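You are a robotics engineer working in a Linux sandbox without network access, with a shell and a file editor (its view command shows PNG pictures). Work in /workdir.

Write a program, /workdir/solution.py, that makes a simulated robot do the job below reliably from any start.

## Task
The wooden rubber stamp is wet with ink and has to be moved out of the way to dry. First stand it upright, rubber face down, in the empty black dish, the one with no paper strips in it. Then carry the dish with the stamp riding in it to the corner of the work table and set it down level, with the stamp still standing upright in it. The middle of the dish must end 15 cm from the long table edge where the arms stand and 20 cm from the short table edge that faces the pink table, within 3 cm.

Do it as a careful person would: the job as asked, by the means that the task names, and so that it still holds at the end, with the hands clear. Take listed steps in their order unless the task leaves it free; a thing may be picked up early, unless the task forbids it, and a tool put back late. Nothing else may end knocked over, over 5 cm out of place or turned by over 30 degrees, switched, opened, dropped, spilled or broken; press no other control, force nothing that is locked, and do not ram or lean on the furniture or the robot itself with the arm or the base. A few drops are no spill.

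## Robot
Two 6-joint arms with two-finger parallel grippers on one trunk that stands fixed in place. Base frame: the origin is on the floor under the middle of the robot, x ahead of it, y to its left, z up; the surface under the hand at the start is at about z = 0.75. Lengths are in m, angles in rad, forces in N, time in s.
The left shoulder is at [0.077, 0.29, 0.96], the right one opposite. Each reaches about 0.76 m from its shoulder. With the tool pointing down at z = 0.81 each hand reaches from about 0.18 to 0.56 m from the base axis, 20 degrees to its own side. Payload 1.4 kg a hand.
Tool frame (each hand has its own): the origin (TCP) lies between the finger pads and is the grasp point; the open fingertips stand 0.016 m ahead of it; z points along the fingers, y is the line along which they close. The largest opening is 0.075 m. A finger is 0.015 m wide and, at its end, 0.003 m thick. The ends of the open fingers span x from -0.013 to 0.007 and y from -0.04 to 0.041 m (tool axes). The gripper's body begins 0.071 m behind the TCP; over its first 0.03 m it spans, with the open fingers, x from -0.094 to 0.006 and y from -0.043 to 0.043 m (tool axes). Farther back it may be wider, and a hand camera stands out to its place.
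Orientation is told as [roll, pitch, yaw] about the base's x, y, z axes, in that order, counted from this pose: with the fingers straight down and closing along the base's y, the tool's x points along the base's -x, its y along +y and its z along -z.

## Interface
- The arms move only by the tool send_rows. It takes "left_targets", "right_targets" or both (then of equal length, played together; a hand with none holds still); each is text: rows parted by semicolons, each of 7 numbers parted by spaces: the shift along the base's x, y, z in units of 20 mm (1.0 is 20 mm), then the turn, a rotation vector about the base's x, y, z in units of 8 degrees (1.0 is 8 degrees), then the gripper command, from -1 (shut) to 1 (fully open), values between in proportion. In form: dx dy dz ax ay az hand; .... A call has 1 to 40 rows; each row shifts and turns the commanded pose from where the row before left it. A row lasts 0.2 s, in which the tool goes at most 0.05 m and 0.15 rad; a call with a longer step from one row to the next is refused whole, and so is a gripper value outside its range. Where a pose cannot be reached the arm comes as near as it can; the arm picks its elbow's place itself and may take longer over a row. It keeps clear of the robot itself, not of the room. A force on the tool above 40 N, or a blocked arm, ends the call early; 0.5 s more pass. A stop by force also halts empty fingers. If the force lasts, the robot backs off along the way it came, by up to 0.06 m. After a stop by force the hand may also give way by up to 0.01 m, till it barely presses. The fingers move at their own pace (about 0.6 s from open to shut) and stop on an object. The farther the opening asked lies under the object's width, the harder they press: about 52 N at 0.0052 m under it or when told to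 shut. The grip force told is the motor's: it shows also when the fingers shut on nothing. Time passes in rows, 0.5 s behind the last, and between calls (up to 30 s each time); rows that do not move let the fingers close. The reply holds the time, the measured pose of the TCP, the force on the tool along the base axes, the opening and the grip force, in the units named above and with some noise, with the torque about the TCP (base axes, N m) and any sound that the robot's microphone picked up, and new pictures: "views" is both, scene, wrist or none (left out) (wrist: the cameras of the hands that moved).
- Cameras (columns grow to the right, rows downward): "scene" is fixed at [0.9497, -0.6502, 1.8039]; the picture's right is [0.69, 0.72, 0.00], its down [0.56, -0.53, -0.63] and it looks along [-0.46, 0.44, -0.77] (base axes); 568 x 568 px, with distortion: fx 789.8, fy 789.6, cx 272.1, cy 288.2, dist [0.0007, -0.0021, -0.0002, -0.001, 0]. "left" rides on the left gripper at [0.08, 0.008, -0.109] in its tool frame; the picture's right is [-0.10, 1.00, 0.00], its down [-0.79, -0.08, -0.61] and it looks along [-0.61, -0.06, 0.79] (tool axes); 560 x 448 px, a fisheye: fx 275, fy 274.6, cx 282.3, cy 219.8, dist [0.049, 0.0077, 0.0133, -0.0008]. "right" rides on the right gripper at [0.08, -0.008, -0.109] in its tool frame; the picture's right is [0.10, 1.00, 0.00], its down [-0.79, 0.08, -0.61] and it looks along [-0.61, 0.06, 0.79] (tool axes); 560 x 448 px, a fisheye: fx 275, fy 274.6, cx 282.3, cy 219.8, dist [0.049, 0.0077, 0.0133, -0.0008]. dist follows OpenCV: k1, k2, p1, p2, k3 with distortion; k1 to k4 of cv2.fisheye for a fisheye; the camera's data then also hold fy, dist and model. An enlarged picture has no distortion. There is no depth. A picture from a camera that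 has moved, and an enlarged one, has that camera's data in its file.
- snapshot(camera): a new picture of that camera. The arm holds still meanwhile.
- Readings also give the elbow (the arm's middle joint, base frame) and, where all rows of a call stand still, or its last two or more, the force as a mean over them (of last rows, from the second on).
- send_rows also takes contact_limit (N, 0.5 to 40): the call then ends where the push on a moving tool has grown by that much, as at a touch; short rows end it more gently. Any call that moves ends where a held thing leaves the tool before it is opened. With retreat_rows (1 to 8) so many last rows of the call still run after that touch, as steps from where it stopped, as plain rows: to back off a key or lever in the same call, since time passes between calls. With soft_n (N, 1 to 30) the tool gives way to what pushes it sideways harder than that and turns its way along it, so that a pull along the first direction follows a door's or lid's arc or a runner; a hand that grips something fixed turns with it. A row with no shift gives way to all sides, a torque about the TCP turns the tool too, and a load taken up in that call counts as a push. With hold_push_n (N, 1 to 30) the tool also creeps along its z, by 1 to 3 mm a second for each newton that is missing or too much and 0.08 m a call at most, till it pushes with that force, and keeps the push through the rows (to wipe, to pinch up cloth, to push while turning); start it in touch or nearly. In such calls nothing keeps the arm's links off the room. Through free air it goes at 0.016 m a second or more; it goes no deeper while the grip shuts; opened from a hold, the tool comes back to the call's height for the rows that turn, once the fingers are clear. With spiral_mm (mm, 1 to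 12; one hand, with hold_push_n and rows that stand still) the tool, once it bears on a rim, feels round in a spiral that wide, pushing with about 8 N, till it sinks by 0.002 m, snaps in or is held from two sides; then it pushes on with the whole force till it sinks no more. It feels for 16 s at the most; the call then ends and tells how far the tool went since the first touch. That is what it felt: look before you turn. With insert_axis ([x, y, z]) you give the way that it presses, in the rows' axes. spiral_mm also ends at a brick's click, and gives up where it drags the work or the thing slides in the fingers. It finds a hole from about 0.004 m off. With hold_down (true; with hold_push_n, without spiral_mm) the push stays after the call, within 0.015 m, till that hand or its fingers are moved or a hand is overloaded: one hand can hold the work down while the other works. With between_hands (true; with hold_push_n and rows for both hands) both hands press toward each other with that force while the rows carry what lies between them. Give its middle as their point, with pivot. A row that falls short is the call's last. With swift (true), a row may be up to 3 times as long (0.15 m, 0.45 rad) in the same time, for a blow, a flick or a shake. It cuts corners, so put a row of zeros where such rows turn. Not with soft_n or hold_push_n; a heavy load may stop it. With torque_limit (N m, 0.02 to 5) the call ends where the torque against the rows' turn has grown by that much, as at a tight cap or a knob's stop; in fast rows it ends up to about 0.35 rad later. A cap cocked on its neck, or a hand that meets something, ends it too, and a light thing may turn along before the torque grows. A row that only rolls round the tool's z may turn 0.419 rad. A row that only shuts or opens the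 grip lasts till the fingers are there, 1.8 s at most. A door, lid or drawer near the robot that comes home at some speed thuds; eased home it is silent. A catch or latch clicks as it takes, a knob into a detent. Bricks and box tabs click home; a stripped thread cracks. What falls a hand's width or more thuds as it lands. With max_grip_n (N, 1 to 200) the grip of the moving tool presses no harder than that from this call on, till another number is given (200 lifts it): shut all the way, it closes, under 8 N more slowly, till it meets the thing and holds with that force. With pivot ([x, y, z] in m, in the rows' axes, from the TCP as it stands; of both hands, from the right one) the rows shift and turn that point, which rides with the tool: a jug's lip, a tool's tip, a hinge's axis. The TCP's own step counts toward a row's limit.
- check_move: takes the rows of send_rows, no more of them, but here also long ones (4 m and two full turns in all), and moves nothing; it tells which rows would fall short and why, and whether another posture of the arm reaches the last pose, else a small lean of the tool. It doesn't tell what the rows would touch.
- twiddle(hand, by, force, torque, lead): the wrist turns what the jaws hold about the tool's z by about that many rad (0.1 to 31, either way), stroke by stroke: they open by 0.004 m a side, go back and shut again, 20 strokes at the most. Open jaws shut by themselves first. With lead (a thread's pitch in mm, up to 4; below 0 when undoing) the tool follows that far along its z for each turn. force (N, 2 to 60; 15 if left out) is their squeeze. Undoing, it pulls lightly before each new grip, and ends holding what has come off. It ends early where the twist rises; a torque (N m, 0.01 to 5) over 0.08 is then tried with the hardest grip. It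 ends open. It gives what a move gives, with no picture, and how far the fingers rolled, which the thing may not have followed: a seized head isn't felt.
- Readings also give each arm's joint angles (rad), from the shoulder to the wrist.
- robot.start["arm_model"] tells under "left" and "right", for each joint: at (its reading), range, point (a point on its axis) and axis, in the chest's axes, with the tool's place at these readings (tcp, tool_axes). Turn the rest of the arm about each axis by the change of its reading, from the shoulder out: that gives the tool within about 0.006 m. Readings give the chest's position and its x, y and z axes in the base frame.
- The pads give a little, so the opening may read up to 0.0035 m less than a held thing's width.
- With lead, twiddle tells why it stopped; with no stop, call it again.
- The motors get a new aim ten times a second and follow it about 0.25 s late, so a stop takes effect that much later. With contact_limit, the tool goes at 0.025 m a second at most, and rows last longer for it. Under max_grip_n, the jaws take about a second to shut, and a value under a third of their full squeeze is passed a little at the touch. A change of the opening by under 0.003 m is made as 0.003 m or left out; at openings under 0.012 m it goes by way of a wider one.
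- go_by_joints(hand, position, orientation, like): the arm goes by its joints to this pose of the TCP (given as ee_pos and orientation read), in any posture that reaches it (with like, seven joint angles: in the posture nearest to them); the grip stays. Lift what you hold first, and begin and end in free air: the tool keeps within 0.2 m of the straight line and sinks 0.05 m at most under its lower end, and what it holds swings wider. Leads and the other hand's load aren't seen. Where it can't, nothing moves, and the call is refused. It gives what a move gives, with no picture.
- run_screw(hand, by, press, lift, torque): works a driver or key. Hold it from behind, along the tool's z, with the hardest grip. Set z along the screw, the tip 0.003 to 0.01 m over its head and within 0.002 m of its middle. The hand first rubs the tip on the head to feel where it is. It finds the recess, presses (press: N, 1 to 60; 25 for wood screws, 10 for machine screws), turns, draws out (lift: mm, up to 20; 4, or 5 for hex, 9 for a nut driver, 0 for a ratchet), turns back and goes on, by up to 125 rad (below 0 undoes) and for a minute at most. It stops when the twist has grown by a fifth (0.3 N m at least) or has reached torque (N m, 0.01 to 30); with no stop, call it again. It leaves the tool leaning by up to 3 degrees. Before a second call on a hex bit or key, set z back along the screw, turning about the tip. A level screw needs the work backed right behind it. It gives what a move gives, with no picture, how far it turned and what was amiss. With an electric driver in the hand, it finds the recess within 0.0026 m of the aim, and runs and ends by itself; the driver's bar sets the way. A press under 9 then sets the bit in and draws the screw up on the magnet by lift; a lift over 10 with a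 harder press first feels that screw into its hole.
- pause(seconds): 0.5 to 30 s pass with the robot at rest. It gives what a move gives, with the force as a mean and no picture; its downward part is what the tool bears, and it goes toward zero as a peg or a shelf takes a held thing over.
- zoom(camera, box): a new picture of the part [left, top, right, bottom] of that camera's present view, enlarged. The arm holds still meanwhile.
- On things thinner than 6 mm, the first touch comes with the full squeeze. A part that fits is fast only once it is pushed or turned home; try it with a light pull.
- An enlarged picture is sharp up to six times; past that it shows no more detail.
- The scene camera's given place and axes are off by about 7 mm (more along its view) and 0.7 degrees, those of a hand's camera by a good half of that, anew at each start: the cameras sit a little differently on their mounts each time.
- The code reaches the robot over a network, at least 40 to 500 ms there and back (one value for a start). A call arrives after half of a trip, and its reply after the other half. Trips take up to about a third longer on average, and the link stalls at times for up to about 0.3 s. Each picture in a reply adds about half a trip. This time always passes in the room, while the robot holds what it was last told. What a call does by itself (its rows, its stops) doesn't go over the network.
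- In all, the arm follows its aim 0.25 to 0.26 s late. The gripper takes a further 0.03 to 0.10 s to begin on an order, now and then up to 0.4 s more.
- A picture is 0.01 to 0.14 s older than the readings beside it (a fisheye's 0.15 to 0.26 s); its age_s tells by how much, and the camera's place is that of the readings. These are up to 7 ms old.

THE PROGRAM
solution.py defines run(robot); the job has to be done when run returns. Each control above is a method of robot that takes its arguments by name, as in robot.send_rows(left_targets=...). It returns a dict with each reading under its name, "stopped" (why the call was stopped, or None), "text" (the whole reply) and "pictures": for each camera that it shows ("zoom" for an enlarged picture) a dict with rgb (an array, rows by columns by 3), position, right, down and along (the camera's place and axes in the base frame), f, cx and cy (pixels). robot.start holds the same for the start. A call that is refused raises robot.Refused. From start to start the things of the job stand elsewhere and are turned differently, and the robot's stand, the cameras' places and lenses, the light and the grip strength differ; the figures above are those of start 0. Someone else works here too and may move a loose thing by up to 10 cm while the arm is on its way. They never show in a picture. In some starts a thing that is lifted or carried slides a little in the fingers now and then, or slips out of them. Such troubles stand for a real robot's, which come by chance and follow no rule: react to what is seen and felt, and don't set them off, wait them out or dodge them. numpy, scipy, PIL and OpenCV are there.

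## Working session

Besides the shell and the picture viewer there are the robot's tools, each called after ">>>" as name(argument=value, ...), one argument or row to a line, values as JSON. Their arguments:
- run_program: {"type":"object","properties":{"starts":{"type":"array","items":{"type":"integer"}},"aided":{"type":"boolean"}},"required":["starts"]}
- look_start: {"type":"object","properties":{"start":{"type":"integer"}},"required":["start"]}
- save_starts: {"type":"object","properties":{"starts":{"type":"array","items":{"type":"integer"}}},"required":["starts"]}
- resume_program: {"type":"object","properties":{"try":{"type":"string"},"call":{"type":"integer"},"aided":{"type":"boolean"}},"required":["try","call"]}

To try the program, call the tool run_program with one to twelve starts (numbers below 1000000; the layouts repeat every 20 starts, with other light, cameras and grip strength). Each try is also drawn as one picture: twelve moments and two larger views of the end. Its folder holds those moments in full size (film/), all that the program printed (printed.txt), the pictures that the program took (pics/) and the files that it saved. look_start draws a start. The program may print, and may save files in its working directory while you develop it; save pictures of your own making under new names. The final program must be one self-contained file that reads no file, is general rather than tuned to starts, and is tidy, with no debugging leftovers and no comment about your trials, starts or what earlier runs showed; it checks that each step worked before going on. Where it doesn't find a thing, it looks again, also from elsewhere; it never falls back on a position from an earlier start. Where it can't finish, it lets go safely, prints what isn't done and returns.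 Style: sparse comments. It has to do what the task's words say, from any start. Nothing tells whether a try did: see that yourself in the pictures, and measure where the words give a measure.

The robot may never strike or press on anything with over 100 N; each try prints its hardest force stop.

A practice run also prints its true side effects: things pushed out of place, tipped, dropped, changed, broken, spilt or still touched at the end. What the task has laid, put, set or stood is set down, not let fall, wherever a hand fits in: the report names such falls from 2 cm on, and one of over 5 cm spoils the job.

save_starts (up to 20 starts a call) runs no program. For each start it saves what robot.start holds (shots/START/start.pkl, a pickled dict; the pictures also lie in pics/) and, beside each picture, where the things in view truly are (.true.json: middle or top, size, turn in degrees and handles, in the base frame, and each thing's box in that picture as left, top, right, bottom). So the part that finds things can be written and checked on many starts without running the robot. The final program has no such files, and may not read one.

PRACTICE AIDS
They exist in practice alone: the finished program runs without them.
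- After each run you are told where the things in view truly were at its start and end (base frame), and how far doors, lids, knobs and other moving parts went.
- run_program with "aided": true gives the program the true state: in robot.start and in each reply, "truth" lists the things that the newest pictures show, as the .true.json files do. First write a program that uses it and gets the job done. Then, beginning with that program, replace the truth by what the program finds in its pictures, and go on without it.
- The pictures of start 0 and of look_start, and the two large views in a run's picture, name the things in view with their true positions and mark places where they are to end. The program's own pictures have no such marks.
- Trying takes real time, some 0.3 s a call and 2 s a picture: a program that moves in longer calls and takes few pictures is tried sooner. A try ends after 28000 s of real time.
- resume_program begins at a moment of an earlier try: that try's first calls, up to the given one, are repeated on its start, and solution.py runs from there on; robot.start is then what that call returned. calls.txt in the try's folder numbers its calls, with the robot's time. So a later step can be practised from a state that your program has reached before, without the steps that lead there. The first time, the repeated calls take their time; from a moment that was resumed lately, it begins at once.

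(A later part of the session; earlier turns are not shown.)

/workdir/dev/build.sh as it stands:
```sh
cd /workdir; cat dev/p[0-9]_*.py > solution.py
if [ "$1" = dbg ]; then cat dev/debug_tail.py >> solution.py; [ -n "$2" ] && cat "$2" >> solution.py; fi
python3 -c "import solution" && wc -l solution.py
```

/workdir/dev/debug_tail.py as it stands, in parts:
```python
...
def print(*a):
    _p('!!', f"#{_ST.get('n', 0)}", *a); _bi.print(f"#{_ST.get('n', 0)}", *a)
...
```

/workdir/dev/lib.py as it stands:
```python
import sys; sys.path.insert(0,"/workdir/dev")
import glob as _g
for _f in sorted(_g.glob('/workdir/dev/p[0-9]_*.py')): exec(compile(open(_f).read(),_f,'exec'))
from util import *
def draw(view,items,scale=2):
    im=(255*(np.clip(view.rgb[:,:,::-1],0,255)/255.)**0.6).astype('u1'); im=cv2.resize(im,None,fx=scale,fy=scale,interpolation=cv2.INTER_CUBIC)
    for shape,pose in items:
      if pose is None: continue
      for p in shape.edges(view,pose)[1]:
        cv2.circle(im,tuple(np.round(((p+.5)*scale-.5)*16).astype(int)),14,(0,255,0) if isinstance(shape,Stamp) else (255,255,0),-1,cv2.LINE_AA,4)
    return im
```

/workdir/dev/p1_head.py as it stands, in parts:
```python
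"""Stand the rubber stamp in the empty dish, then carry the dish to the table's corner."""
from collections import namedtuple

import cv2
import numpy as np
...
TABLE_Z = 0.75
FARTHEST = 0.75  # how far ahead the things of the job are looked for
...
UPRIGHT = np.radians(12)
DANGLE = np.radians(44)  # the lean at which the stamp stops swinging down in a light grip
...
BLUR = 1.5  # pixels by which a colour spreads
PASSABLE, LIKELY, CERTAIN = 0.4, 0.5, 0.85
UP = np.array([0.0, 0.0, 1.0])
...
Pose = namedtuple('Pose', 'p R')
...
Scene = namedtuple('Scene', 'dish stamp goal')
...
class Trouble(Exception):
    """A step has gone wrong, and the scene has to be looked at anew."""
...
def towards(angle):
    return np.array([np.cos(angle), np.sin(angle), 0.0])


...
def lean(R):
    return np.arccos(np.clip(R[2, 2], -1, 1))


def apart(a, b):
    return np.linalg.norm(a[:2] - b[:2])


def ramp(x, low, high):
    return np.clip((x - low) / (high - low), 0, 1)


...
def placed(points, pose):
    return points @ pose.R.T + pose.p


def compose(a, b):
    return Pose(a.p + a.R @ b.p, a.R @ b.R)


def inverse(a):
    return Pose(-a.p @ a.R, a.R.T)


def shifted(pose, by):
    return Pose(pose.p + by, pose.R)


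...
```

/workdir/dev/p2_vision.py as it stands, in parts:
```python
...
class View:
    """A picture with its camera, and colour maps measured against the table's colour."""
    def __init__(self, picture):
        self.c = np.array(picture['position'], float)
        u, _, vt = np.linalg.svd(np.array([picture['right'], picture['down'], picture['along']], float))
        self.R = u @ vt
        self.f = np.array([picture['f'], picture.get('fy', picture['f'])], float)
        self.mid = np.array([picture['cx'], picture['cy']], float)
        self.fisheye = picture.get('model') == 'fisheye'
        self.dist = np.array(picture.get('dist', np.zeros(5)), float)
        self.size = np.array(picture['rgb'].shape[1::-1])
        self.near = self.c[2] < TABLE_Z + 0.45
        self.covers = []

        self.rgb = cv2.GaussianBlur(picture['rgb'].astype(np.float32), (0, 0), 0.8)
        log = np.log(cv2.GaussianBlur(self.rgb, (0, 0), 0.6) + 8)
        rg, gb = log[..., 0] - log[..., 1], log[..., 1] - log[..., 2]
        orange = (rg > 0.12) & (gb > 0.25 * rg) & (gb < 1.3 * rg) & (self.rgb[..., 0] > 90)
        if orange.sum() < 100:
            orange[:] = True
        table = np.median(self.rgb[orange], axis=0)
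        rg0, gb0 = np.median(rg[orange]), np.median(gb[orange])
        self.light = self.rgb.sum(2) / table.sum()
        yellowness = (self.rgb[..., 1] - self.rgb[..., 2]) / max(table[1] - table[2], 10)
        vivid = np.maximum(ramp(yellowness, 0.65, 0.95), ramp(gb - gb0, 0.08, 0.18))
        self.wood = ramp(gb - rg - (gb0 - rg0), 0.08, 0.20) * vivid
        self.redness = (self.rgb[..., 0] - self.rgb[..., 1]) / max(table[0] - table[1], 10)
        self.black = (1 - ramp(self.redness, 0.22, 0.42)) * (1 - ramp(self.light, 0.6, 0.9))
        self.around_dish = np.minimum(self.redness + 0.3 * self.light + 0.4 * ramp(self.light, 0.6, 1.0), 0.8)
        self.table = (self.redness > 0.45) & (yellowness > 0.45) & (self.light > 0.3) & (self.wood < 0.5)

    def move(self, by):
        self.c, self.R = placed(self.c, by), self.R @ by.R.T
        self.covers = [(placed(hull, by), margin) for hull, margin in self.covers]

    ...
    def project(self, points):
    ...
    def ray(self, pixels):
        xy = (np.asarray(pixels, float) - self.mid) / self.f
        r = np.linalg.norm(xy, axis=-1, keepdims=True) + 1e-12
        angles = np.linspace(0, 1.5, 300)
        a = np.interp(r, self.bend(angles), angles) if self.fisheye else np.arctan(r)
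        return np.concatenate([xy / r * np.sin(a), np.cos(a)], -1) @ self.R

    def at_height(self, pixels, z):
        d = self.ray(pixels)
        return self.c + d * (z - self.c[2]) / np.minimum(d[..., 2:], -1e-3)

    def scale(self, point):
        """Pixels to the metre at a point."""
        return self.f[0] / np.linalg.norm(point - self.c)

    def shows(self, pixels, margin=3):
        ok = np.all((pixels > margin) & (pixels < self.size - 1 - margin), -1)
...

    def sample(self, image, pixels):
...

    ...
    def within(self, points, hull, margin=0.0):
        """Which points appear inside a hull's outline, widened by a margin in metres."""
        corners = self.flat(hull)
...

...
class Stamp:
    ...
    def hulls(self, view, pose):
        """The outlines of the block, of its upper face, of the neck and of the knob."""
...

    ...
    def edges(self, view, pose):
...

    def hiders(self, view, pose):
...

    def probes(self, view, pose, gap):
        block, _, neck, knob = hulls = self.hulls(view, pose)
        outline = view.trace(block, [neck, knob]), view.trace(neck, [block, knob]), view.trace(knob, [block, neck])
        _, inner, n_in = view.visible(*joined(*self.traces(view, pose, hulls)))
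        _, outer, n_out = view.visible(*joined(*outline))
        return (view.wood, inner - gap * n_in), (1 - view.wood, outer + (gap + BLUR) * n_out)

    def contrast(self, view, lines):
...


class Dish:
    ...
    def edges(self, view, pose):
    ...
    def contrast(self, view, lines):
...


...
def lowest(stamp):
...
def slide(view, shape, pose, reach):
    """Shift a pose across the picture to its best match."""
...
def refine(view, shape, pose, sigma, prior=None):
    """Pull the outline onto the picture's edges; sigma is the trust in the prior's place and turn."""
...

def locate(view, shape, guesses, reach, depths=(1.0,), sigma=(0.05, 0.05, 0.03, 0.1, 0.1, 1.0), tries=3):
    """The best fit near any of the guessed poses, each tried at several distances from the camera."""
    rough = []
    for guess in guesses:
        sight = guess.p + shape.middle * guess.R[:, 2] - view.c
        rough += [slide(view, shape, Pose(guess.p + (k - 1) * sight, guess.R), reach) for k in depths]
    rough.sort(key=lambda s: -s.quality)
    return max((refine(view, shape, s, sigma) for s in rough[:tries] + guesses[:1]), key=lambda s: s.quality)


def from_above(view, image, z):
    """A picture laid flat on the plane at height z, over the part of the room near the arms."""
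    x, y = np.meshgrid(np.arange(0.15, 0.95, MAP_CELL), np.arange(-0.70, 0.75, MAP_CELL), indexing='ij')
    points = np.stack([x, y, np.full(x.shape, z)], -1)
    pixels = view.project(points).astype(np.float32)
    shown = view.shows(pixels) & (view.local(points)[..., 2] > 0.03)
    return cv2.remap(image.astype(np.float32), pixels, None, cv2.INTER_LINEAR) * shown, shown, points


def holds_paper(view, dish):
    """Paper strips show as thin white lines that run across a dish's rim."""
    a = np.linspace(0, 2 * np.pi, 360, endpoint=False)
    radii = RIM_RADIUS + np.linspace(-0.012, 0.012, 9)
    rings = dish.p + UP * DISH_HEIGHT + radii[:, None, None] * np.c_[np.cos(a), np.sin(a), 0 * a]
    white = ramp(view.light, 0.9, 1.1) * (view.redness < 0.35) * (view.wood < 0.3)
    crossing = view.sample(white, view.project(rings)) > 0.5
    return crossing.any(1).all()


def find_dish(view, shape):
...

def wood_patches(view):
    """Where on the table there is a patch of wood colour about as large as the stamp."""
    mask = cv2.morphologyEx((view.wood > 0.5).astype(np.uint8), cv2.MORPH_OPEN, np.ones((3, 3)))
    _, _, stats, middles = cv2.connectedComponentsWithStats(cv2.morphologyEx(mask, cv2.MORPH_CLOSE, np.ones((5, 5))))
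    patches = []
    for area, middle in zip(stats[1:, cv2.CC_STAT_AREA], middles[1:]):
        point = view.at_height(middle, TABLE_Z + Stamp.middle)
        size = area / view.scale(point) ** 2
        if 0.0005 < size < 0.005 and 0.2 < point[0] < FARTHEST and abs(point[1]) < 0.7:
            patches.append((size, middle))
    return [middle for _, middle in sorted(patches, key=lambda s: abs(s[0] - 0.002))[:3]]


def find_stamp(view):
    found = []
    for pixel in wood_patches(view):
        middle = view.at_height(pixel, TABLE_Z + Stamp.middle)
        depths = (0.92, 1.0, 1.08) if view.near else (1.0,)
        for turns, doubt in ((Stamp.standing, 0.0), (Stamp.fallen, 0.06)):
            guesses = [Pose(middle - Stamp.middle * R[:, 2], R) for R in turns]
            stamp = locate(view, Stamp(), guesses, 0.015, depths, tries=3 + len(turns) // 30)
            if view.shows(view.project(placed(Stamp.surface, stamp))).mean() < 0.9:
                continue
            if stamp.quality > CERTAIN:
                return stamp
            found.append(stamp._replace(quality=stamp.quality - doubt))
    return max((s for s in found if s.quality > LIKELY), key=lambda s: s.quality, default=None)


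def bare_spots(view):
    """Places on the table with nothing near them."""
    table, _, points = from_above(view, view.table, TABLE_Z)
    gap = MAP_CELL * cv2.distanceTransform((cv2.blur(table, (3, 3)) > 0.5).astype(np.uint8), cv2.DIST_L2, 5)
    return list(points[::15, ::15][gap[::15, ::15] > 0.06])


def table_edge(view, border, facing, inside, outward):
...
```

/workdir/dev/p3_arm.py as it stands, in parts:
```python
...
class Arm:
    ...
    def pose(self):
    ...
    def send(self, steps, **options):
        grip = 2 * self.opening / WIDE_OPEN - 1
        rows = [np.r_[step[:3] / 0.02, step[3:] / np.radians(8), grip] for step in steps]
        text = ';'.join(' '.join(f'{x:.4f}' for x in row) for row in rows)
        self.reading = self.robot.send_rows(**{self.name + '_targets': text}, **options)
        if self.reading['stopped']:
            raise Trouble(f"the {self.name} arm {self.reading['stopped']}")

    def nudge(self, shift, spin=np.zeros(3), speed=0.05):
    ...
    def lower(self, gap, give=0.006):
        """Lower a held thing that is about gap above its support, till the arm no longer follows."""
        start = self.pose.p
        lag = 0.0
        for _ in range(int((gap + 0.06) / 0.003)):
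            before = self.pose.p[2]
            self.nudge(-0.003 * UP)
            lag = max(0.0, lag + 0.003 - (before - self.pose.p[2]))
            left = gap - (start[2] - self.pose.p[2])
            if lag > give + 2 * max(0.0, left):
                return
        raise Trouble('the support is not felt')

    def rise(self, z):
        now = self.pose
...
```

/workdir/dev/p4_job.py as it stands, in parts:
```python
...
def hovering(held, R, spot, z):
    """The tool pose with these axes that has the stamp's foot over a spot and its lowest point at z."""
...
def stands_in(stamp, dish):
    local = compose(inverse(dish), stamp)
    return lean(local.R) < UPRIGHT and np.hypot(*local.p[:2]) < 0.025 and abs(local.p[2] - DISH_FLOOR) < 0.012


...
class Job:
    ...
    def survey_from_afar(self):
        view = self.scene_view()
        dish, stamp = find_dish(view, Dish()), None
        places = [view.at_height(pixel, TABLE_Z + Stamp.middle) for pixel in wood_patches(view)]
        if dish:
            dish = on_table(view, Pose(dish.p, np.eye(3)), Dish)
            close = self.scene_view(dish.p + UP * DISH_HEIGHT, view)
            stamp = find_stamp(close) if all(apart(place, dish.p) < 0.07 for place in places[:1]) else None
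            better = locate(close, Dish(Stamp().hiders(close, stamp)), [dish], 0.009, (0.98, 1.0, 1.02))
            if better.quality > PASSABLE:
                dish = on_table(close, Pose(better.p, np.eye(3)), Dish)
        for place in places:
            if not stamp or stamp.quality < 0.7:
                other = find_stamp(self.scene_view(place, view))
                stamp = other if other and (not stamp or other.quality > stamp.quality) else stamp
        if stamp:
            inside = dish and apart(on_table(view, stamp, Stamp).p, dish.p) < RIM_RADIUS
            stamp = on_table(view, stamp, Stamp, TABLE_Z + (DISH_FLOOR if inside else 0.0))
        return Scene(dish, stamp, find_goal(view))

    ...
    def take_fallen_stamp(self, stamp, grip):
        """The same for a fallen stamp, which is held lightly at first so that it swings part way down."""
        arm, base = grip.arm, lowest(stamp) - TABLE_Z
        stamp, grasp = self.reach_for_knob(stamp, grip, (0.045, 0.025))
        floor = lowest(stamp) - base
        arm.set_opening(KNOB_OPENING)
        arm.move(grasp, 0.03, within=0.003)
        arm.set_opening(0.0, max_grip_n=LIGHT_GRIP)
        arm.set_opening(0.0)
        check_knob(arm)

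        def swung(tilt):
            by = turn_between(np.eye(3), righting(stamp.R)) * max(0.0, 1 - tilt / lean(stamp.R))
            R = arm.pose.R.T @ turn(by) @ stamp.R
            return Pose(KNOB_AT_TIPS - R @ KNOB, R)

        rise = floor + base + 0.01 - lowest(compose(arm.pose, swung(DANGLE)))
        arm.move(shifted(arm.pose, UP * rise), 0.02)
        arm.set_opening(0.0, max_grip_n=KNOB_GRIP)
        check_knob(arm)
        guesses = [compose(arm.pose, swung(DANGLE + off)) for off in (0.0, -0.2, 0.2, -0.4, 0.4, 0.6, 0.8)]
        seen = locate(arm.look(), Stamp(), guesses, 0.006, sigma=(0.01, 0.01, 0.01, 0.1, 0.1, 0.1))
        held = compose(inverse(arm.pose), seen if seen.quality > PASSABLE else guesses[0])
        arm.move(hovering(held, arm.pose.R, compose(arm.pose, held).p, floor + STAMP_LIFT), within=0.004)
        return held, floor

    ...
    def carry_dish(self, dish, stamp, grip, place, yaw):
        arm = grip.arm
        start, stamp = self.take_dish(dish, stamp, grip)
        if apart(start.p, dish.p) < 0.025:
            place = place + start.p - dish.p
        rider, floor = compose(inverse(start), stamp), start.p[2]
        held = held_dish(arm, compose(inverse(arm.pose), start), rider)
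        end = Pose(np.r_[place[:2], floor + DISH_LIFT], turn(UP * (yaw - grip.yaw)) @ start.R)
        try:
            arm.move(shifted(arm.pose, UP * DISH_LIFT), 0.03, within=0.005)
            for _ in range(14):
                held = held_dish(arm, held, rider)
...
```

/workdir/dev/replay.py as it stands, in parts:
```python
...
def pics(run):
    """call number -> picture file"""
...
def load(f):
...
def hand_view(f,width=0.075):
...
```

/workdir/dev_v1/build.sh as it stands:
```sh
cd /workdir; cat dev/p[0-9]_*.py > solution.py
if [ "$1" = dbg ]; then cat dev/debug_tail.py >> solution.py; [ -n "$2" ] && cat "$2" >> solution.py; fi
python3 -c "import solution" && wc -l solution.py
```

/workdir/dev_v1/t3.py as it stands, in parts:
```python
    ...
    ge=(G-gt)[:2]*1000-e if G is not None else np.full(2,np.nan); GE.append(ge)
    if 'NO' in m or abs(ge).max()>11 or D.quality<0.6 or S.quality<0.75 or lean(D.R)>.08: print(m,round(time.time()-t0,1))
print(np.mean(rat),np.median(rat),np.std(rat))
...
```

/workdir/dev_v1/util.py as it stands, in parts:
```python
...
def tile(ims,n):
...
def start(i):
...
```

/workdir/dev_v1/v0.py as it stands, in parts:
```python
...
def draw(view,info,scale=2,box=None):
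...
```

View /workdir/pics/a.png

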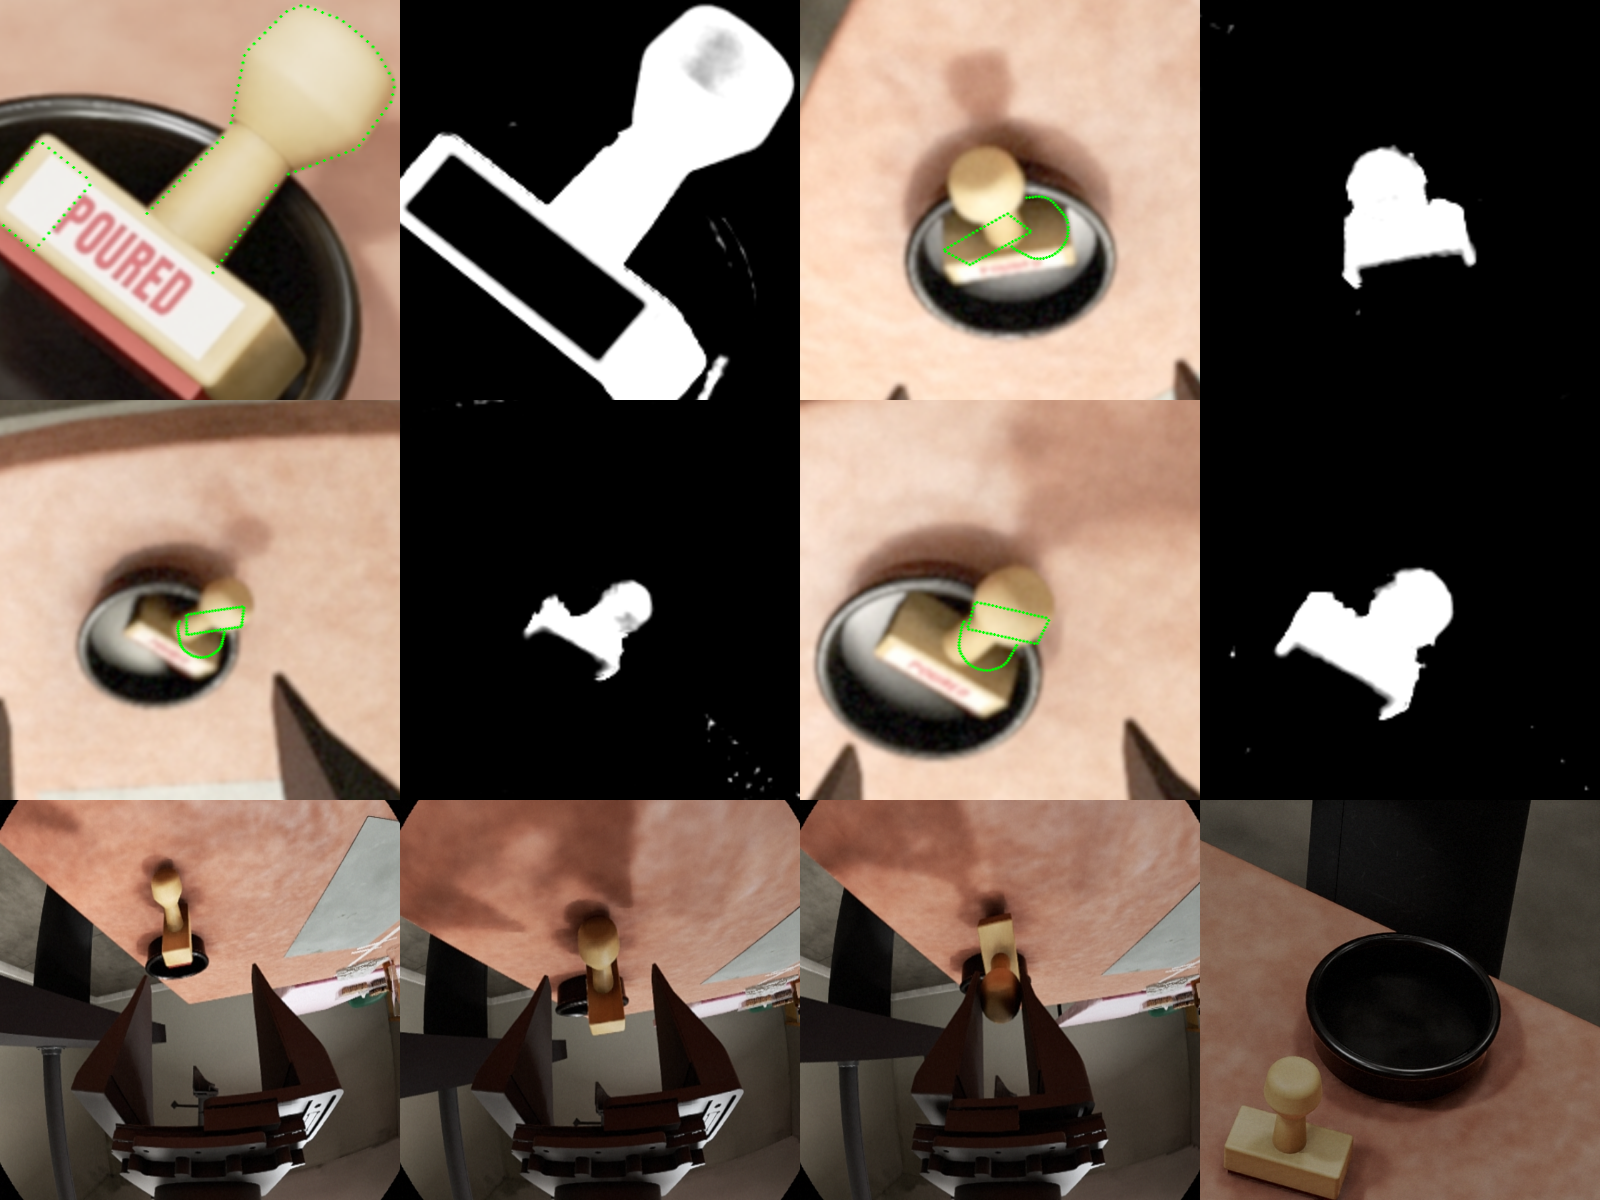

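```bash
cd /workdir; cat > dev/bench2.py <<'E'
exec(open('/workdir/dev/replay.py').read())
from multiprocessing import Pool
jobs=[]
for d in sorted(glob.glob('/workdir/runs/012*')+glob.glob('/workdir/runs/021*')):
    r=os.path.basename(d)
    try: P=pics(r)
    except AssertionError: print('skip',r); continue
    L=open(d+'/debug.txt').read().splitlines(); seen=set(); cnt=0
    for l in L:
        m=re.search(r'(survey_from_afar|survey_by_hand|see_stamp) #(\d+).*stamp=(\[[^]]*\])y(-?\d+)t(\d+)',l)
        if not m or int(m[5])<25: continue
        n=int(m[2]); c=eval(m[3])
        if c[2]>0.795 or c[2]<0.7: continue
        ns=[k for k in P if k<=n]; n=max(ns)
        if m[1]=='survey_from_afar':
            sc=max(k for k in ns if 'scene' in P[k]); n=sc+1 if sc+1 in P else sc
            if np.hypot(*(np.array(c)-eval(re.search(r'dish=(\[[^]]*\])',l)[1]))[:2])>0.07: n=max(ns)
        key=(m[1],m[3]); 
        if sum(k==key for k,_ in seen)>=2: continue
        seen.add((key,n)); jobs.append((r,n,P[n],c,int(m[5])))
def f(j):
    r,n,fn,c,t=j; v=hand_view(fn) if ('left' in fn or 'right' in fn) else View(load(fn))
    s=find_stamp(v)
    if not s: return r,n,fn[-9:],None
    mid=s.p+s.R[:,2]*0.039; e=np.linalg.norm(v.at_height(v.project(mid),c[2])[:2]-c[:2])
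    return r,n,fn[-9:],(round(np.degrees(lean(s.R))),t,round(e*1000),round(s.quality,2))
with Pool(4) as p: R=p.map(f,jobs)
bad=[x for x in R if x[3] is None or abs(x[3][0]-x[3][1])>13]
for x in bad: print(x)
print(len(bad),'bad of',len(R),'median q',np.median([x[3][3] for x in R if x not in bad]))
E
nproc; time python3 dev/bench2.py
```

```text
2
('012_start40', 38, '_left.png', None)
('012_start41', 122, 'right.png', None)
('012_start42', 52, '_zoom.png', (107, 63, 28, np.float64(0.65)))
('012_start42', 60, 'right.png', (91, 63, 9, np.float64(0.69)))
('012_start47', 61, 'right.png', (3, 64, 20, np.float64(0.73)))
('012_start47', 64, 'right.png', (5, 64, 18, np.float64(0.68)))
('012_start47', 76, 'right.png', (42, 64, 7, np.float64(0.62)))
('012_start47', 82, 'right.png', (110, 64, 1, np.float64(0.69)))
('012_start47', 87, 'right.png', (109, 64, 6, np.float64(0.69)))
('012_start47', 95, 'right.png', (84, 65, 16, np.float64(0.66)))
('012_start47', 98, 'right.png', (95, 65, 12, np.float64(0.91)))
('012_start47', 108, '_left.png', (115, 65, 28, np.float64(0.66)))
('012_start47', 170, 'right.png', (112, 66, 7, np.float64(0.72)))
('012_start47', 177, 'right.png', (113, 66, 5, np.float64(0.76)))
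('012_start47', 189, 'right.png', (89, 67, 8, np.float64(0.74)))
('012_start47', 191, 'right.png', (83, 67, 12, np.float64(0.85)))
('012_start47', 198, 'right.png', (87, 66, 34, np.float64(0.72)))
('012_start48', 70, 'right.png', (112, 90, 15, np.float64(0.68)))
('012_start48', 73, 'right.png', None)
('012_start48', 192, 'right.png', (1, 90, 34444, np.float64(0.53)))
('012_start48', 196, 'right.png', (5, 90, 36233, np.float64(0.65)))
('021_start123', 54, '_left.png', (84, 39, 3, np.float64(0.9)))
('021_start126', 58, '_left.png', (113, 64, 9, np.float64(0.7)))
('021_start126', 61, '_left.png', (110, 64, 15, np.float64(0.9)))
('021_start126', 84, '_left.png', (107, 64, 13, np.float64(0.71)))
('021_start126', 112, '_zoom.png', (84, 66, 5, np.float64(0.69)))
('021_start126', 116, '_left.png', (113, 66, 20, np.float64(0.91)))
('021_start126', 118, '_left.png', (94, 66, 27, np.float64(0.77)))
('021_start131', 22, '_left.png', (108, 90, 12, np.float64(0.99)))
('021_start132', 36, '_left.png', (125, 90, 16, np.float64(0.63)))
('021_start132', 58, '_left.png', (114, 90, 17, np.float64(0.63)))
('021_start132', 108, '_left.png', (83, 67, 20, np.float64(0.65)))
('021_start132', 158, 'right.png', (34, 90, 13, np.float64(0.69)))
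('021_start133', 22, '_left.png', (116, 90, 23, np.float64(0.9)))
('021_start133', 24, '_left.png', (69, 90, 402, np.float64(0.96)))
('021_start136', 22, '_left.png', (116, 90, 20, np.float64(0.9)))
('021_start136', 25, '_left.png', (57, 90, 321, np.float64(0.85)))
37 bad of 120 median q 0.9
real	3m1.871s
user	5m51.797s
sys	0m0.746s
```

```bash
cd /workdir; python3 - <<'E'
p='dev/p2_vision.py'; s=open(p).read()
s=s.replace('''        self.around_dish =''','''        self.white = ramp(self.light, 0.9, 1.1) * (self.redness < 0.35) * (self.wood < 0.3)
        self.around_dish =''')
s=s.replace('''    white = ramp(view.light, 0.9, 1.1) * (view.redness < 0.35) * (view.wood < 0.3)
    crossing = view.sample(white, view.project(rings)) > 0.5
    return crossing.any(1).all()
''','''    return (view.sample(view.white, view.project(rings)) > 0.5).any(1).all()
''')
s=s.replace('''        self.table = (self''','''        self.wood_or_label = np.maximum(self.wood, ramp(self.light, 0.9, 1.1) * (self.redness < 0.6))
        self.table = (self''')
s=s.replace('''        return (view.wood, inner - gap * n_in), (1 - view.wood, outer + (gap + BLUR) * n_out)
''','''        inside = view.wood_or_label if np.abs(pose.R[2]).argmax() == 1 else view.wood
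        return (inside, inner - gap * n_in), (1 - view.wood, outer + (gap + BLUR) * n_out)
''')
old=s[s.index("def locate("):s.index("def from_above")]
new='''def locate(view, shape, guesses, reach, depths=(1.0,), sigma=(0.05, 0.05, 0.03, 0.1, 0.1, 1.0), tries=3,
           worth=lambda sight: sight.quality):
    """The best fit near any of the guessed poses, each tried at several distances from the camera."""
    rough = []
    for guess in guesses:
        sight = guess.p + shape.middle * guess.R[:, 2] - view.c
        rough += [slide(view, shape, Pose(guess.p + (k - 1) * sight, guess.R), reach) for k in depths]
    rough.sort(key=worth, reverse=True)
    best = max((refine(view, shape, s, sigma) for s in rough[:tries] + guesses[:1]), key=worth)
    return best._replace(quality=worth(best))


'''
s=s.replace(old,new)
old=s[s.index("def wood_patches"):s.index("def bare_spots")]
new='''def wood_patches(view):
    """The pixels of each patch of wood colour on the table that is about as large as the stamp."""
    mask = cv2.morphologyEx((view.wood > 0.5).astype(np.uint8), cv2.MORPH_OPEN, np.ones((3, 3)))
    mask = cv2.morphologyEx(mask, cv2.MORPH_CLOSE, np.ones((5, 5)))
    count, labels, stats, middles = cv2.connectedComponentsWithStats(mask)
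    patches = []
    for k in range(1, count):
        area, point = stats[k, cv2.CC_STAT_AREA], view.at_height(middles[k], TABLE_Z + Stamp.middle)
        size = area / view.scale(point) ** 2
        if 0.0005 < size < 0.005 and 0.2 < point[0] < FARTHEST and abs(point[1]) < 0.7:
            patches.append((abs(size - 0.002), np.argwhere(labels == k)[::1 + area // 200, ::-1]))
    return [pixels for _, pixels in sorted(patches, key=lambda patch: patch[0])[:3]]


def find_stamp(view):
    found, shape = [], Stamp()
    for patch in wood_patches(view):
        middle, wood = view.at_height(patch.mean(0), TABLE_Z + Stamp.middle), view.c + view.ray(patch)

        def worth(stamp):
            covered = np.any([view.within(wood, hull, 0.002) for hull in shape.hulls(view, stamp)], axis=0)
            return stamp.quality * covered.mean()

        depths = (0.92, 1.0, 1.08) if view.near else (1.0,)
        for turns, doubt in ((Stamp.standing, 0.0), (Stamp.fallen, 0.06)):
            guesses = [Pose(middle - Stamp.middle * R[:, 2], R) for R in turns]
            stamp = locate(view, shape, guesses, 0.015, depths, tries=3 + len(turns) // 30, worth=worth)
            if view.shows(view.project(placed(Stamp.surface, stamp))).mean() < 0.9:
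                continue
            if stamp.quality > CERTAIN:
                return stamp
            found.append(stamp._replace(quality=stamp.quality - doubt))
    return max((s for s in found if s.quality > LIKELY), key=lambda s: s.quality, default=None)


'''
s=s.replace(old,new)
open(p,'w').write(s)
p='dev/p4_job.py'; s=open(p).read()
s=s.replace("[view.at_height(pixel, TABLE_Z + Stamp.middle) for pixel in wood_patches(view)]","[view.at_height(patch.mean(0), TABLE_Z + Stamp.middle) for patch in wood_patches(view)]")
open(p,'w').write(s)
E
sed -i 's/Pool(4)/Pool(2)/' dev/bench2.py; time python3 dev/bench2.py
```

```text
('012_start40', 38, '_left.png', None)
('012_start41', 93, 'right.png', (58, 90, 9, np.float64(0.69)))
('012_start41', 122, 'right.png', None)
('012_start47', 61, 'right.png', (43, 64, 4, np.float64(0.64)))
('012_start47', 87, 'right.png', (109, 64, 6, np.float64(0.61)))
('012_start47', 98, 'right.png', (96, 65, 33, np.float64(0.61)))
('012_start47', 108, '_left.png', (103, 65, 4, np.float64(0.72)))
('012_start47', 170, 'right.png', (112, 66, 7, np.float64(0.62)))
('012_start47', 189, 'right.png', (95, 67, 2, np.float64(0.66)))
('012_start47', 198, 'right.png', (3, 66, 80, np.float64(0.72)))
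('012_start48', 73, 'right.png', None)
('012_start48', 192, 'right.png', (59, 90, 666, np.float64(0.56)))
('012_start48', 196, 'right.png', None)
('021_start123', 54, '_left.png', (85, 39, 3, np.float64(0.9)))
('021_start126', 118, '_left.png', (94, 66, 28, np.float64(0.74)))
('021_start131', 19, '_zoom.png', (48, 90, 4, np.float64(0.98)))
('021_start131', 22, '_left.png', (107, 90, 8, np.float64(0.99)))
('021_start132', 60, '_left.png', (117, 90, 26, np.float64(0.61)))
('021_start132', 158, 'right.png', (34, 90, 14, np.float64(0.68)))
('021_start133', 22, '_left.png', (119, 90, 31, np.float64(0.95)))
('021_start133', 24, '_left.png', (64, 90, 403, np.float64(0.76)))
('021_start134', 98, '_zoom.png', (74, 89, 4, np.float64(0.93)))
('021_start136', 22, '_left.png', (121, 90, 27, np.float64(0.87)))
('021_start136', 25, '_left.png', (60, 90, 380, np.float64(0.91)))
24 bad of 120 median q 0.9
real	3m10.602s
user	6m14.921s
sys	0m0.706s
```

```bash
cd /workdir; python3 - <<'E'
p='dev/p2_vision.py'; s=open(p).read()
old=s[s.index("def find_stamp"):s.index("def bare_spots")]
new='''def find_stamp(view):
    found, shape = [], Stamp()
    for patch in wood_patches(view):
        middle, wood = view.at_height(patch.mean(0), TABLE_Z + Stamp.middle), view.c + view.ray(patch)

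        def worth(stamp):
            # Where outlines agree, standing is likelier than lying, and lying likelier than leaning.
            doubt = np.interp(np.degrees(lean(stamp.R)), [10, 20, 78, 86, 114, 122], [0, 0.09, 0.09, 0.05, 0.05, 0.09])
            covered = np.any([view.within(wood, hull, 0.002) for hull in shape.hulls(view, stamp)], axis=0)
            return stamp.quality * covered.mean() - doubt

        depths = (0.92, 1.0, 1.08) if view.near else (1.0,)
        for turns in (Stamp.standing, Stamp.fallen):
            guesses = [Pose(middle - Stamp.middle * R[:, 2], R) for R in turns]
            stamp = locate(view, shape, guesses, 0.015, depths, tries=3 + len(turns) // 30, worth=worth)
            if view.shows(view.project(placed(Stamp.surface, stamp))).mean() > 0.9:
                if stamp.quality > CERTAIN:
                    return stamp
                found.append(stamp)
    return max((s for s in found if s.quality > LIKELY), key=lambda s: s.quality, default=None)


'''
s=s.replace(old,new)
open(p,'w').write(s)

p='dev/p3_arm.py'; s=open(p).read()
s=s.replace('''        if self.reading['stopped']:
            raise Trouble(f"the {self.name} arm {self.reading['stopped']}")
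''','''        stopped = self.reading['stopped']
        if stopped:
            self.reading = self.robot.pause(seconds=1.0)
            raise Trouble(f'the {self.name} arm {stopped}')
''')
s=s.replace('''            if lag > give + 2 * max(0.0, left):
                return
''','''            if lag > give + 2 * max(0.0, left):
                if lag > give + 0.004:
                    self.nudge(UP * (lag - give))
                return
''')
open(p,'w').write(s)

p='dev/p4_job.py'; s=open(p).read()
s=s.replace('''        rise = floor + base + 0.01 - lowest(compose(arm.pose, swung(DANGLE)))
        arm.move(shifted(arm.pose, UP * rise), 0.02)
''','''        arm.move(hovering(swung(DANGLE), arm.pose.R, stamp.p, floor + base + 0.008), 0.02)
''')
s=s.replace("if apart(start.p, dish.p) < 0.025:","if apart(start.p, dish.p) < 0.035:")
open(p,'w').write(s)
E
time python3 dev/bench2.py; sed -i 's/or abs(ge).max()>11 or D.quality<0.6 or S.quality<0.75 or lean(D.R)>.08/or S.quality<0.86 or lean(S.R)>.1/' dev/t3.py; python3 dev/t3.py $(seq 0 79) | tail -20
```

```text
('012_start40', 38, '_left.png', None)
('012_start41', 122, 'right.png', None)
('012_start42', 56, 'right.png', (88, 63, 5, np.float64(0.68)))
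('012_start47', 61, 'right.png', (43, 64, 4, np.float64(0.61)))
('012_start47', 87, 'right.png', (109, 64, 6, np.float64(0.62)))
('012_start47', 95, 'right.png', (84, 65, 12, np.float64(0.58)))
('012_start47', 98, 'right.png', (102, 65, 16, np.float64(0.63)))
('012_start47', 108, '_left.png', (103, 65, 4, np.float64(0.73)))
('012_start47', 143, '_left.png', (101, 65, 6, np.float64(0.7)))
('012_start47', 170, 'right.png', (112, 66, 7, np.float64(0.63)))
('012_start47', 189, 'right.png', (95, 67, 2, np.float64(0.67)))
('012_start47', 191, 'right.png', (89, 67, 34, np.float64(0.74)))
('012_start47', 198, 'right.png', (3, 66, 80, np.float64(0.72)))
('012_start48', 73, 'right.png', None)
('012_start48', 192, 'right.png', (59, 90, 666, np.float64(0.53)))
('012_start48', 196, 'right.png', None)
('021_start123', 54, '_left.png', (85, 39, 3, np.float64(0.84)))
('021_start126', 118, '_left.png', (94, 66, 28, np.float64(0.75)))
('021_start131', 19, '_zoom.png', (48, 90, 4, np.float64(0.89)))
('021_start131', 22, '_left.png', (107, 90, 8, np.float64(0.94)))
('021_start133', 22, '_left.png', (119, 90, 31, np.float64(0.88)))
('021_start133', 24, '_left.png', (64, 90, 403, np.float64(0.73)))
('021_start134', 98, '_zoom.png', (74, 89, 4, np.float64(0.84)))
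('021_start135', 55, '_zoom.png', (116, 65, 16, np.float64(0.87)))
('021_start136', 25, '_left.png', (60, 90, 380, np.float64(0.82)))
25 bad of 120 median q 0.84
76 dish [10.7 -3.6] q1.00 ratio 0.994 lean 0.2 | stamp [-1.   0.3] yaw -0 q0.85 ratio 1.009 lean 0.8 | goal [-1.7  3.6] 1.4
1.0031799672954673 1.0044724261442737 0.011153991770115902
[-4.2  1.6] [3.7 5.6]
real	3m22.326s
user	6m36.342s
sys	0m0.744s
```

```bash
cd /workdir; cat > /tmp/a.py <<'E'
exec(open('/workdir/dev/replay.py').read())
_r=refine; ALL=[]
def refine(*a,**k):
    r=_r(*a,**k); ALL.append(r); return r
ims=[]
for r,n,t in (('021_start131',19,90),('021_start134',98,89),('021_start135',55,65)):
    v=View(load(pics(r)[n])); ALL.clear(); s=find_stamp(v)
    def edge(x):
        _,px,nn=Stamp().edges(v,x); sl=np.arange(-3,3.1,0.5); resp=Stamp().contrast(v,px[:,None]+nn[:,None]*sl[:,None]).max(1); return ramp(resp,0.02,0.08).mean()
    print(r,[(round(np.degrees(lean(x.R))),round(x.quality,2),round(edge(x),2)) for x in ALL[4:]])
    b=min(ALL[4:],key=lambda x:abs(np.degrees(lean(x.R))-t)/10-x.quality*3)
    u=np.clip(v.project(s.p+s.R[:,2]*.035).astype(int),130,430)
    for x in(s,b): ims.append(cv2.resize(draw(v,[(Stamp(),x)],1)[u[1]-130:u[1]+130,u[0]-130:u[0]+130],(400,400)))
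cv2.imwrite('/workdir/pics/a.png',tile(ims[::2]+ims[1::2],3))
E
python3 /tmp/a.py | sed 's/np.float64//g; s/np.float32//g'
```

```text
021_start131 [(88, (0.92), (1.0)), (38, (0.74), (0.68)), (83, (0.81), (0.83)), (48, (0.98), (0.71)), (38, (0.72), (0.69)), (74, (0.7), (0.81)), (83, (0.65), (0.82)), (36, (0.64), (0.65)), (112, (0.55), (0.69)), (32, (0.65), (0.63)), (29, (0.4), (0.58))]
021_start134 [(96, (0.82), (0.99)), (78, (0.83), (0.83)), (109, (0.77), (0.77)), (101, (0.68), (0.87)), (90, (0.62), (0.81)), (59, (0.66), (0.75)), (74, (0.94), (0.91)), (57, (0.48), (0.52)), (58, (0.53), (0.52)), (81, (0.52), (0.75)), (30, (0.14), (0.44))]
021_start135 [(64, (0.95), (0.99)), (115, (0.75), (0.9)), (116, (0.93), (0.89)), (64, (0.95), (0.99)), (63, (0.58), (0.84)), (53, (0.52), (0.78)), (92, (0.38), (0.72)), (86, (0.64), (0.75)), (117, (0.68), (0.73)), (29, (0.41), (0.65)), (30, (0.21), (0.59))]
```

View /workdir/pics/a.png

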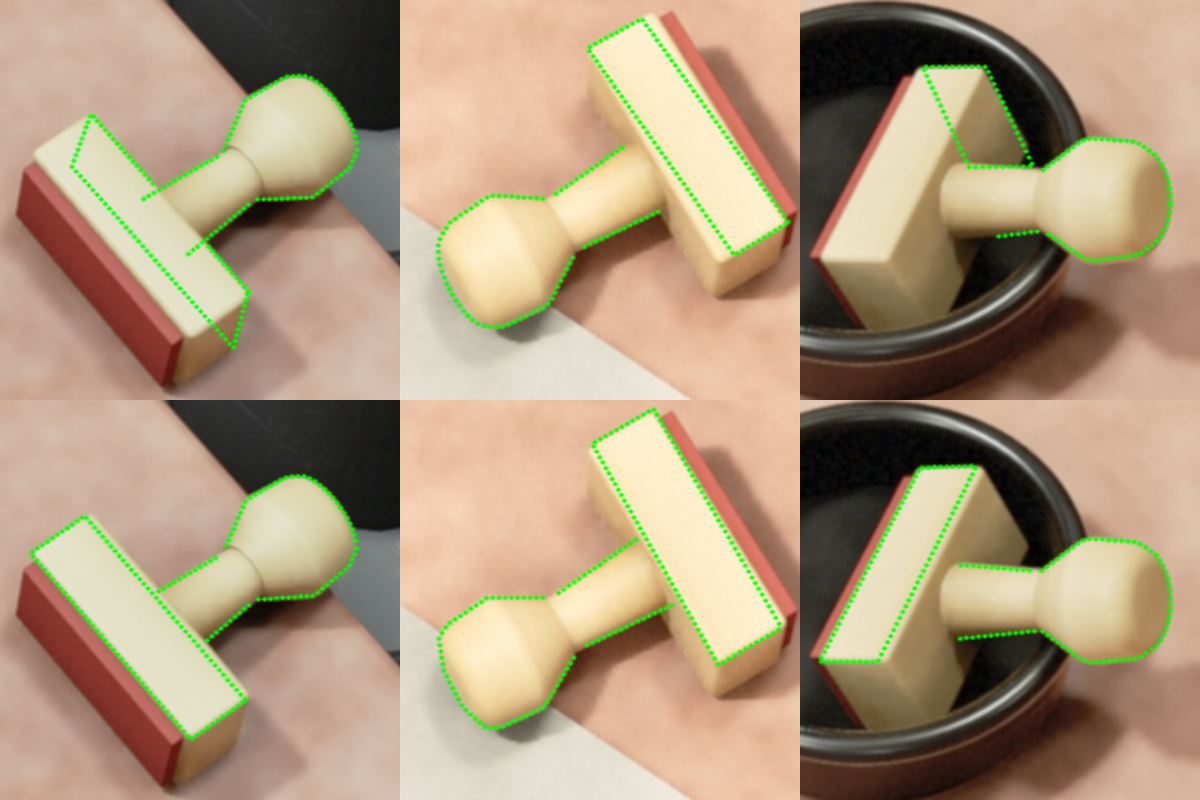

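```bash
cd /workdir; python3 - <<'E'
p='dev/p2_vision.py'; s=open(p).read()
old=s[s.index("def find_stamp"):s.index("def bare_spots")]
new='''def stamp_worth(view, patch, stamp):
    """A fit's quality, less where it leaves some of the patch unexplained or has edges that the picture lacks."""
    shape, wood = Stamp(), view.c + view.ray(patch)
    covered = np.any([view.within(wood, hull, 0.002) for hull in shape.hulls(view, stamp)], axis=0)
    _, pixels, normals = shape.edges(view, stamp)
    if len(pixels) == 0:
        return 0.0
    contrast = shape.contrast(view, pixels[:, None] + normals[:, None] * np.linspace(-3, 3, 13)[:, None]).max(1)
    return stamp.quality * covered.mean() * ramp(contrast, 0.02, 0.08).mean() - 0.05 * (lean(stamp.R) > UPRIGHT)


def find_stamp(view):
    found = []
    for patch in wood_patches(view):
        middle = view.at_height(patch.mean(0), TABLE_Z + Stamp.middle)
        depths = (0.92, 1.0, 1.08) if view.near else (1.0,)
        for turns in (Stamp.standing, Stamp.fallen):
            guesses = [Pose(middle - Stamp.middle * R[:, 2], R) for R in turns]
            stamp = locate(view, Stamp(), guesses, 0.015, depths, tries=3 + len(turns) // 30,
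                           worth=partial(stamp_worth, view, patch))
            if view.shows(view.project(placed(Stamp.surface, stamp))).mean() > 0.9:
                if stamp.quality > CERTAIN:
                    return stamp
                found.append(stamp)
    return max((s for s in found if s.quality > LIKELY), key=lambda s: s.quality, default=None)


'''
s=s.replace(old,new)
open(p,'w').write(s)
p='dev/p1_head.py'; s=open(p).read()
s=s.replace("from collections import namedtuple\n","from collections import namedtuple\nfrom functools import partial\n")
open(p,'w').write(s)
E
time python3 dev/bench2.py;  python3 dev/t3.py $(seq 0 79) | tail -20
```

```text
('012_start40', 30, '_left.png', (117, 90, 33, np.float64(0.59)))
('012_start40', 38, '_left.png', None)
('012_start41', 122, 'right.png', None)
('012_start47', 108, '_left.png', (103, 65, 4, np.float64(0.69)))
('012_start47', 170, 'right.png', (112, 66, 7, np.float64(0.63)))
('012_start47', 198, 'right.png', (111, 66, 44, np.float64(0.64)))
('012_start48', 31, 'right.png', (54, 90, 40, np.float64(0.56)))
('012_start48', 73, 'right.png', None)
('012_start48', 192, 'right.png', (59, 90, 666, np.float64(0.5)))
('012_start48', 196, 'right.png', None)
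('021_start123', 54, '_left.png', (85, 39, 3, np.float64(0.85)))
('021_start131', 22, '_left.png', (107, 90, 8, np.float64(0.92)))
('021_start131', 25, '_left.png', (118, 90, 31, np.float64(0.64)))
('021_start132', 60, '_left.png', (117, 90, 26, np.float64(0.62)))
('021_start132', 158, 'right.png', (76, 90, 17, np.float64(0.6)))
('021_start133', 22, '_left.png', (119, 90, 31, np.float64(0.85)))
('021_start134', 98, '_zoom.png', (74, 89, 4, np.float64(0.79)))
('021_start136', 22, '_left.png', (110, 90, 390, np.float64(0.91)))
('021_start136', 25, '_left.png', (63, 90, 334, np.float64(0.81)))
19 bad of 120 median q 0.84
76 dish [10.7 -3.6] q1.00 ratio 0.994 lean 0.2 | stamp [-1.   0.3] yaw -0 q0.85 ratio 1.009 lean 0.8 | goal [-1.7  3.6] 1.6
1.0031799672954673 1.0044724261442737 0.011153991770115902
[-4.2  1.6] [3.7 5.6]
real	4m21.539s
user	8m33.113s
sys	0m0.652s
```

```bash
cd /workdir; cat > dev/bench3.py <<'E'
exec(open('/workdir/dev/replay.py').read())
from multiprocessing import Pool
jobs=[]
for d in sorted(sum((glob.glob(f'/workdir/runs/{p}*') for p in sys.argv[1:]),[])):
    r=os.path.basename(d)
    try: P=pics(r)
    except AssertionError: print('skip',r); continue
    for l in open(d+'/debug.txt').read().splitlines():
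        m=re.search(r'(survey_by_hand) #(\d+).*stamp=(\[[^]]*\])y(-?\d+)t(\d+)',l)
        if m and int(m[5])<5: n=max(k for k in P if k<=int(m[2])); jobs.append((r,n,P[n]))
def f(j):
    r,n,fn=j; v=hand_view(fn); s=find_stamp(v); d=find_dish(v,Dish(Stamp().hiders(v,s)))
    if not(s and d): return r,n,'MISSING',s is None,d is None
    l=compose(inverse(d),s)
    return r,n,bool(stands_in(s,d)),round(float(s.quality),2),round(float(d.quality),2),round(np.degrees(lean(l.R))),(l.p*1000).round().tolist()
with Pool(2) as p: R=p.map(f,jobs)
for x in R:
    if x[2] is not True or x[3]<0.72 or x[5]>4 or abs(x[6][2]-5)>5: print(x)
print(len(R),np.percentile([x[3] for x in R if x[2] is True],[0,10,50,90]))
E
time python3 dev/bench3.py 009 010 013 021
```

```text
('009_start1', 88, True, 0.94, 0.94, 1, [-1.0, -3.0, 11.0])
('009_start10', 93, True, 0.83, 0.98, 6, [4.0, -3.0, 16.0])
('010_start16', 88, True, 0.9, 0.88, 1, [-6.0, -3.0, 11.0])
('010_start18', 113, True, 0.81, 0.97, 2, [1.0, -3.0, 13.0])
('010_start24', 93, True, 0.78, 0.98, 1, [-3.0, 8.0, 14.0])
('013_start108', 90, True, 0.8, 0.95, 1, [-3.0, 9.0, 11.0])
('013_start109', 147, True, 0.89, 0.82, 3, [3.0, -6.0, 12.0])
('013_start109', 153, True, 0.89, 0.84, 4, [2.0, -6.0, 13.0])
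('013_start109', 165, True, 0.87, 0.84, 3, [3.0, -6.0, 11.0])
('021_start129', 166, True, 0.94, 0.93, 1, [-0.0, -2.0, 11.0])
('021_start132', 281, True, 0.74, 0.98, 2, [0.0, 7.0, 12.0])
('021_start136', 223, True, 0.96, 0.97, 1, [-5.0, -8.0, 11.0])
55 [0.74  0.804 0.9   0.96 ]
real	1m6.250s
user	1m55.758s
sys	0m1.057s
```

```bash
cd /workdir; sed -i 's/abs(local.p\[2\] - DISH_FLOOR) < 0.012/abs(local.p[2] - DISH_FLOOR) < 0.02/' dev/p4_job.py; cat > dev/x3.py <<'E'

def _prepare(robot):
    rng = np.random.default_rng(int(abs(sum(robot.start['left_ee_pos']) + 7 * sum(robot.start['right_ee_pos'])) * 1e4))
    todo = [['stamp'], ['dish'], ['dish'], ['dish']][rng.integers(4)] + ['both']
    real = Job.survey
    def survey(self):
        dish, stamp, goal = real(self)
        inside = stands_in(stamp, dish)
        if todo and inside == (todo[0] == 'both') and apart(dish.p, goal) > 0.06:
            mode = todo.pop(0)
            while True:
                by = towards(rng.uniform(0, 7)) * rng.uniform(0.03, 0.10)
                d, s = (shifted(dish, by) if mode != 'stamp' else dish), (shifted(stamp, by) if mode != 'dish' else stamp)
                if (inside or apart(d.p, s.p) > 0.095) and min(d.p[0], s.p[0]) > goal[0] - 0.10 and max(d.p[0], s.p[0]) < 0.58: break
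            print('FAKED', mode, by * 1000); dish, stamp = d, s
        return Scene(dish, stamp, goal)
    Job.survey = survey
E
sh dev/build.sh dbg dev/x3.py
```

```text
1352 solution.py
```

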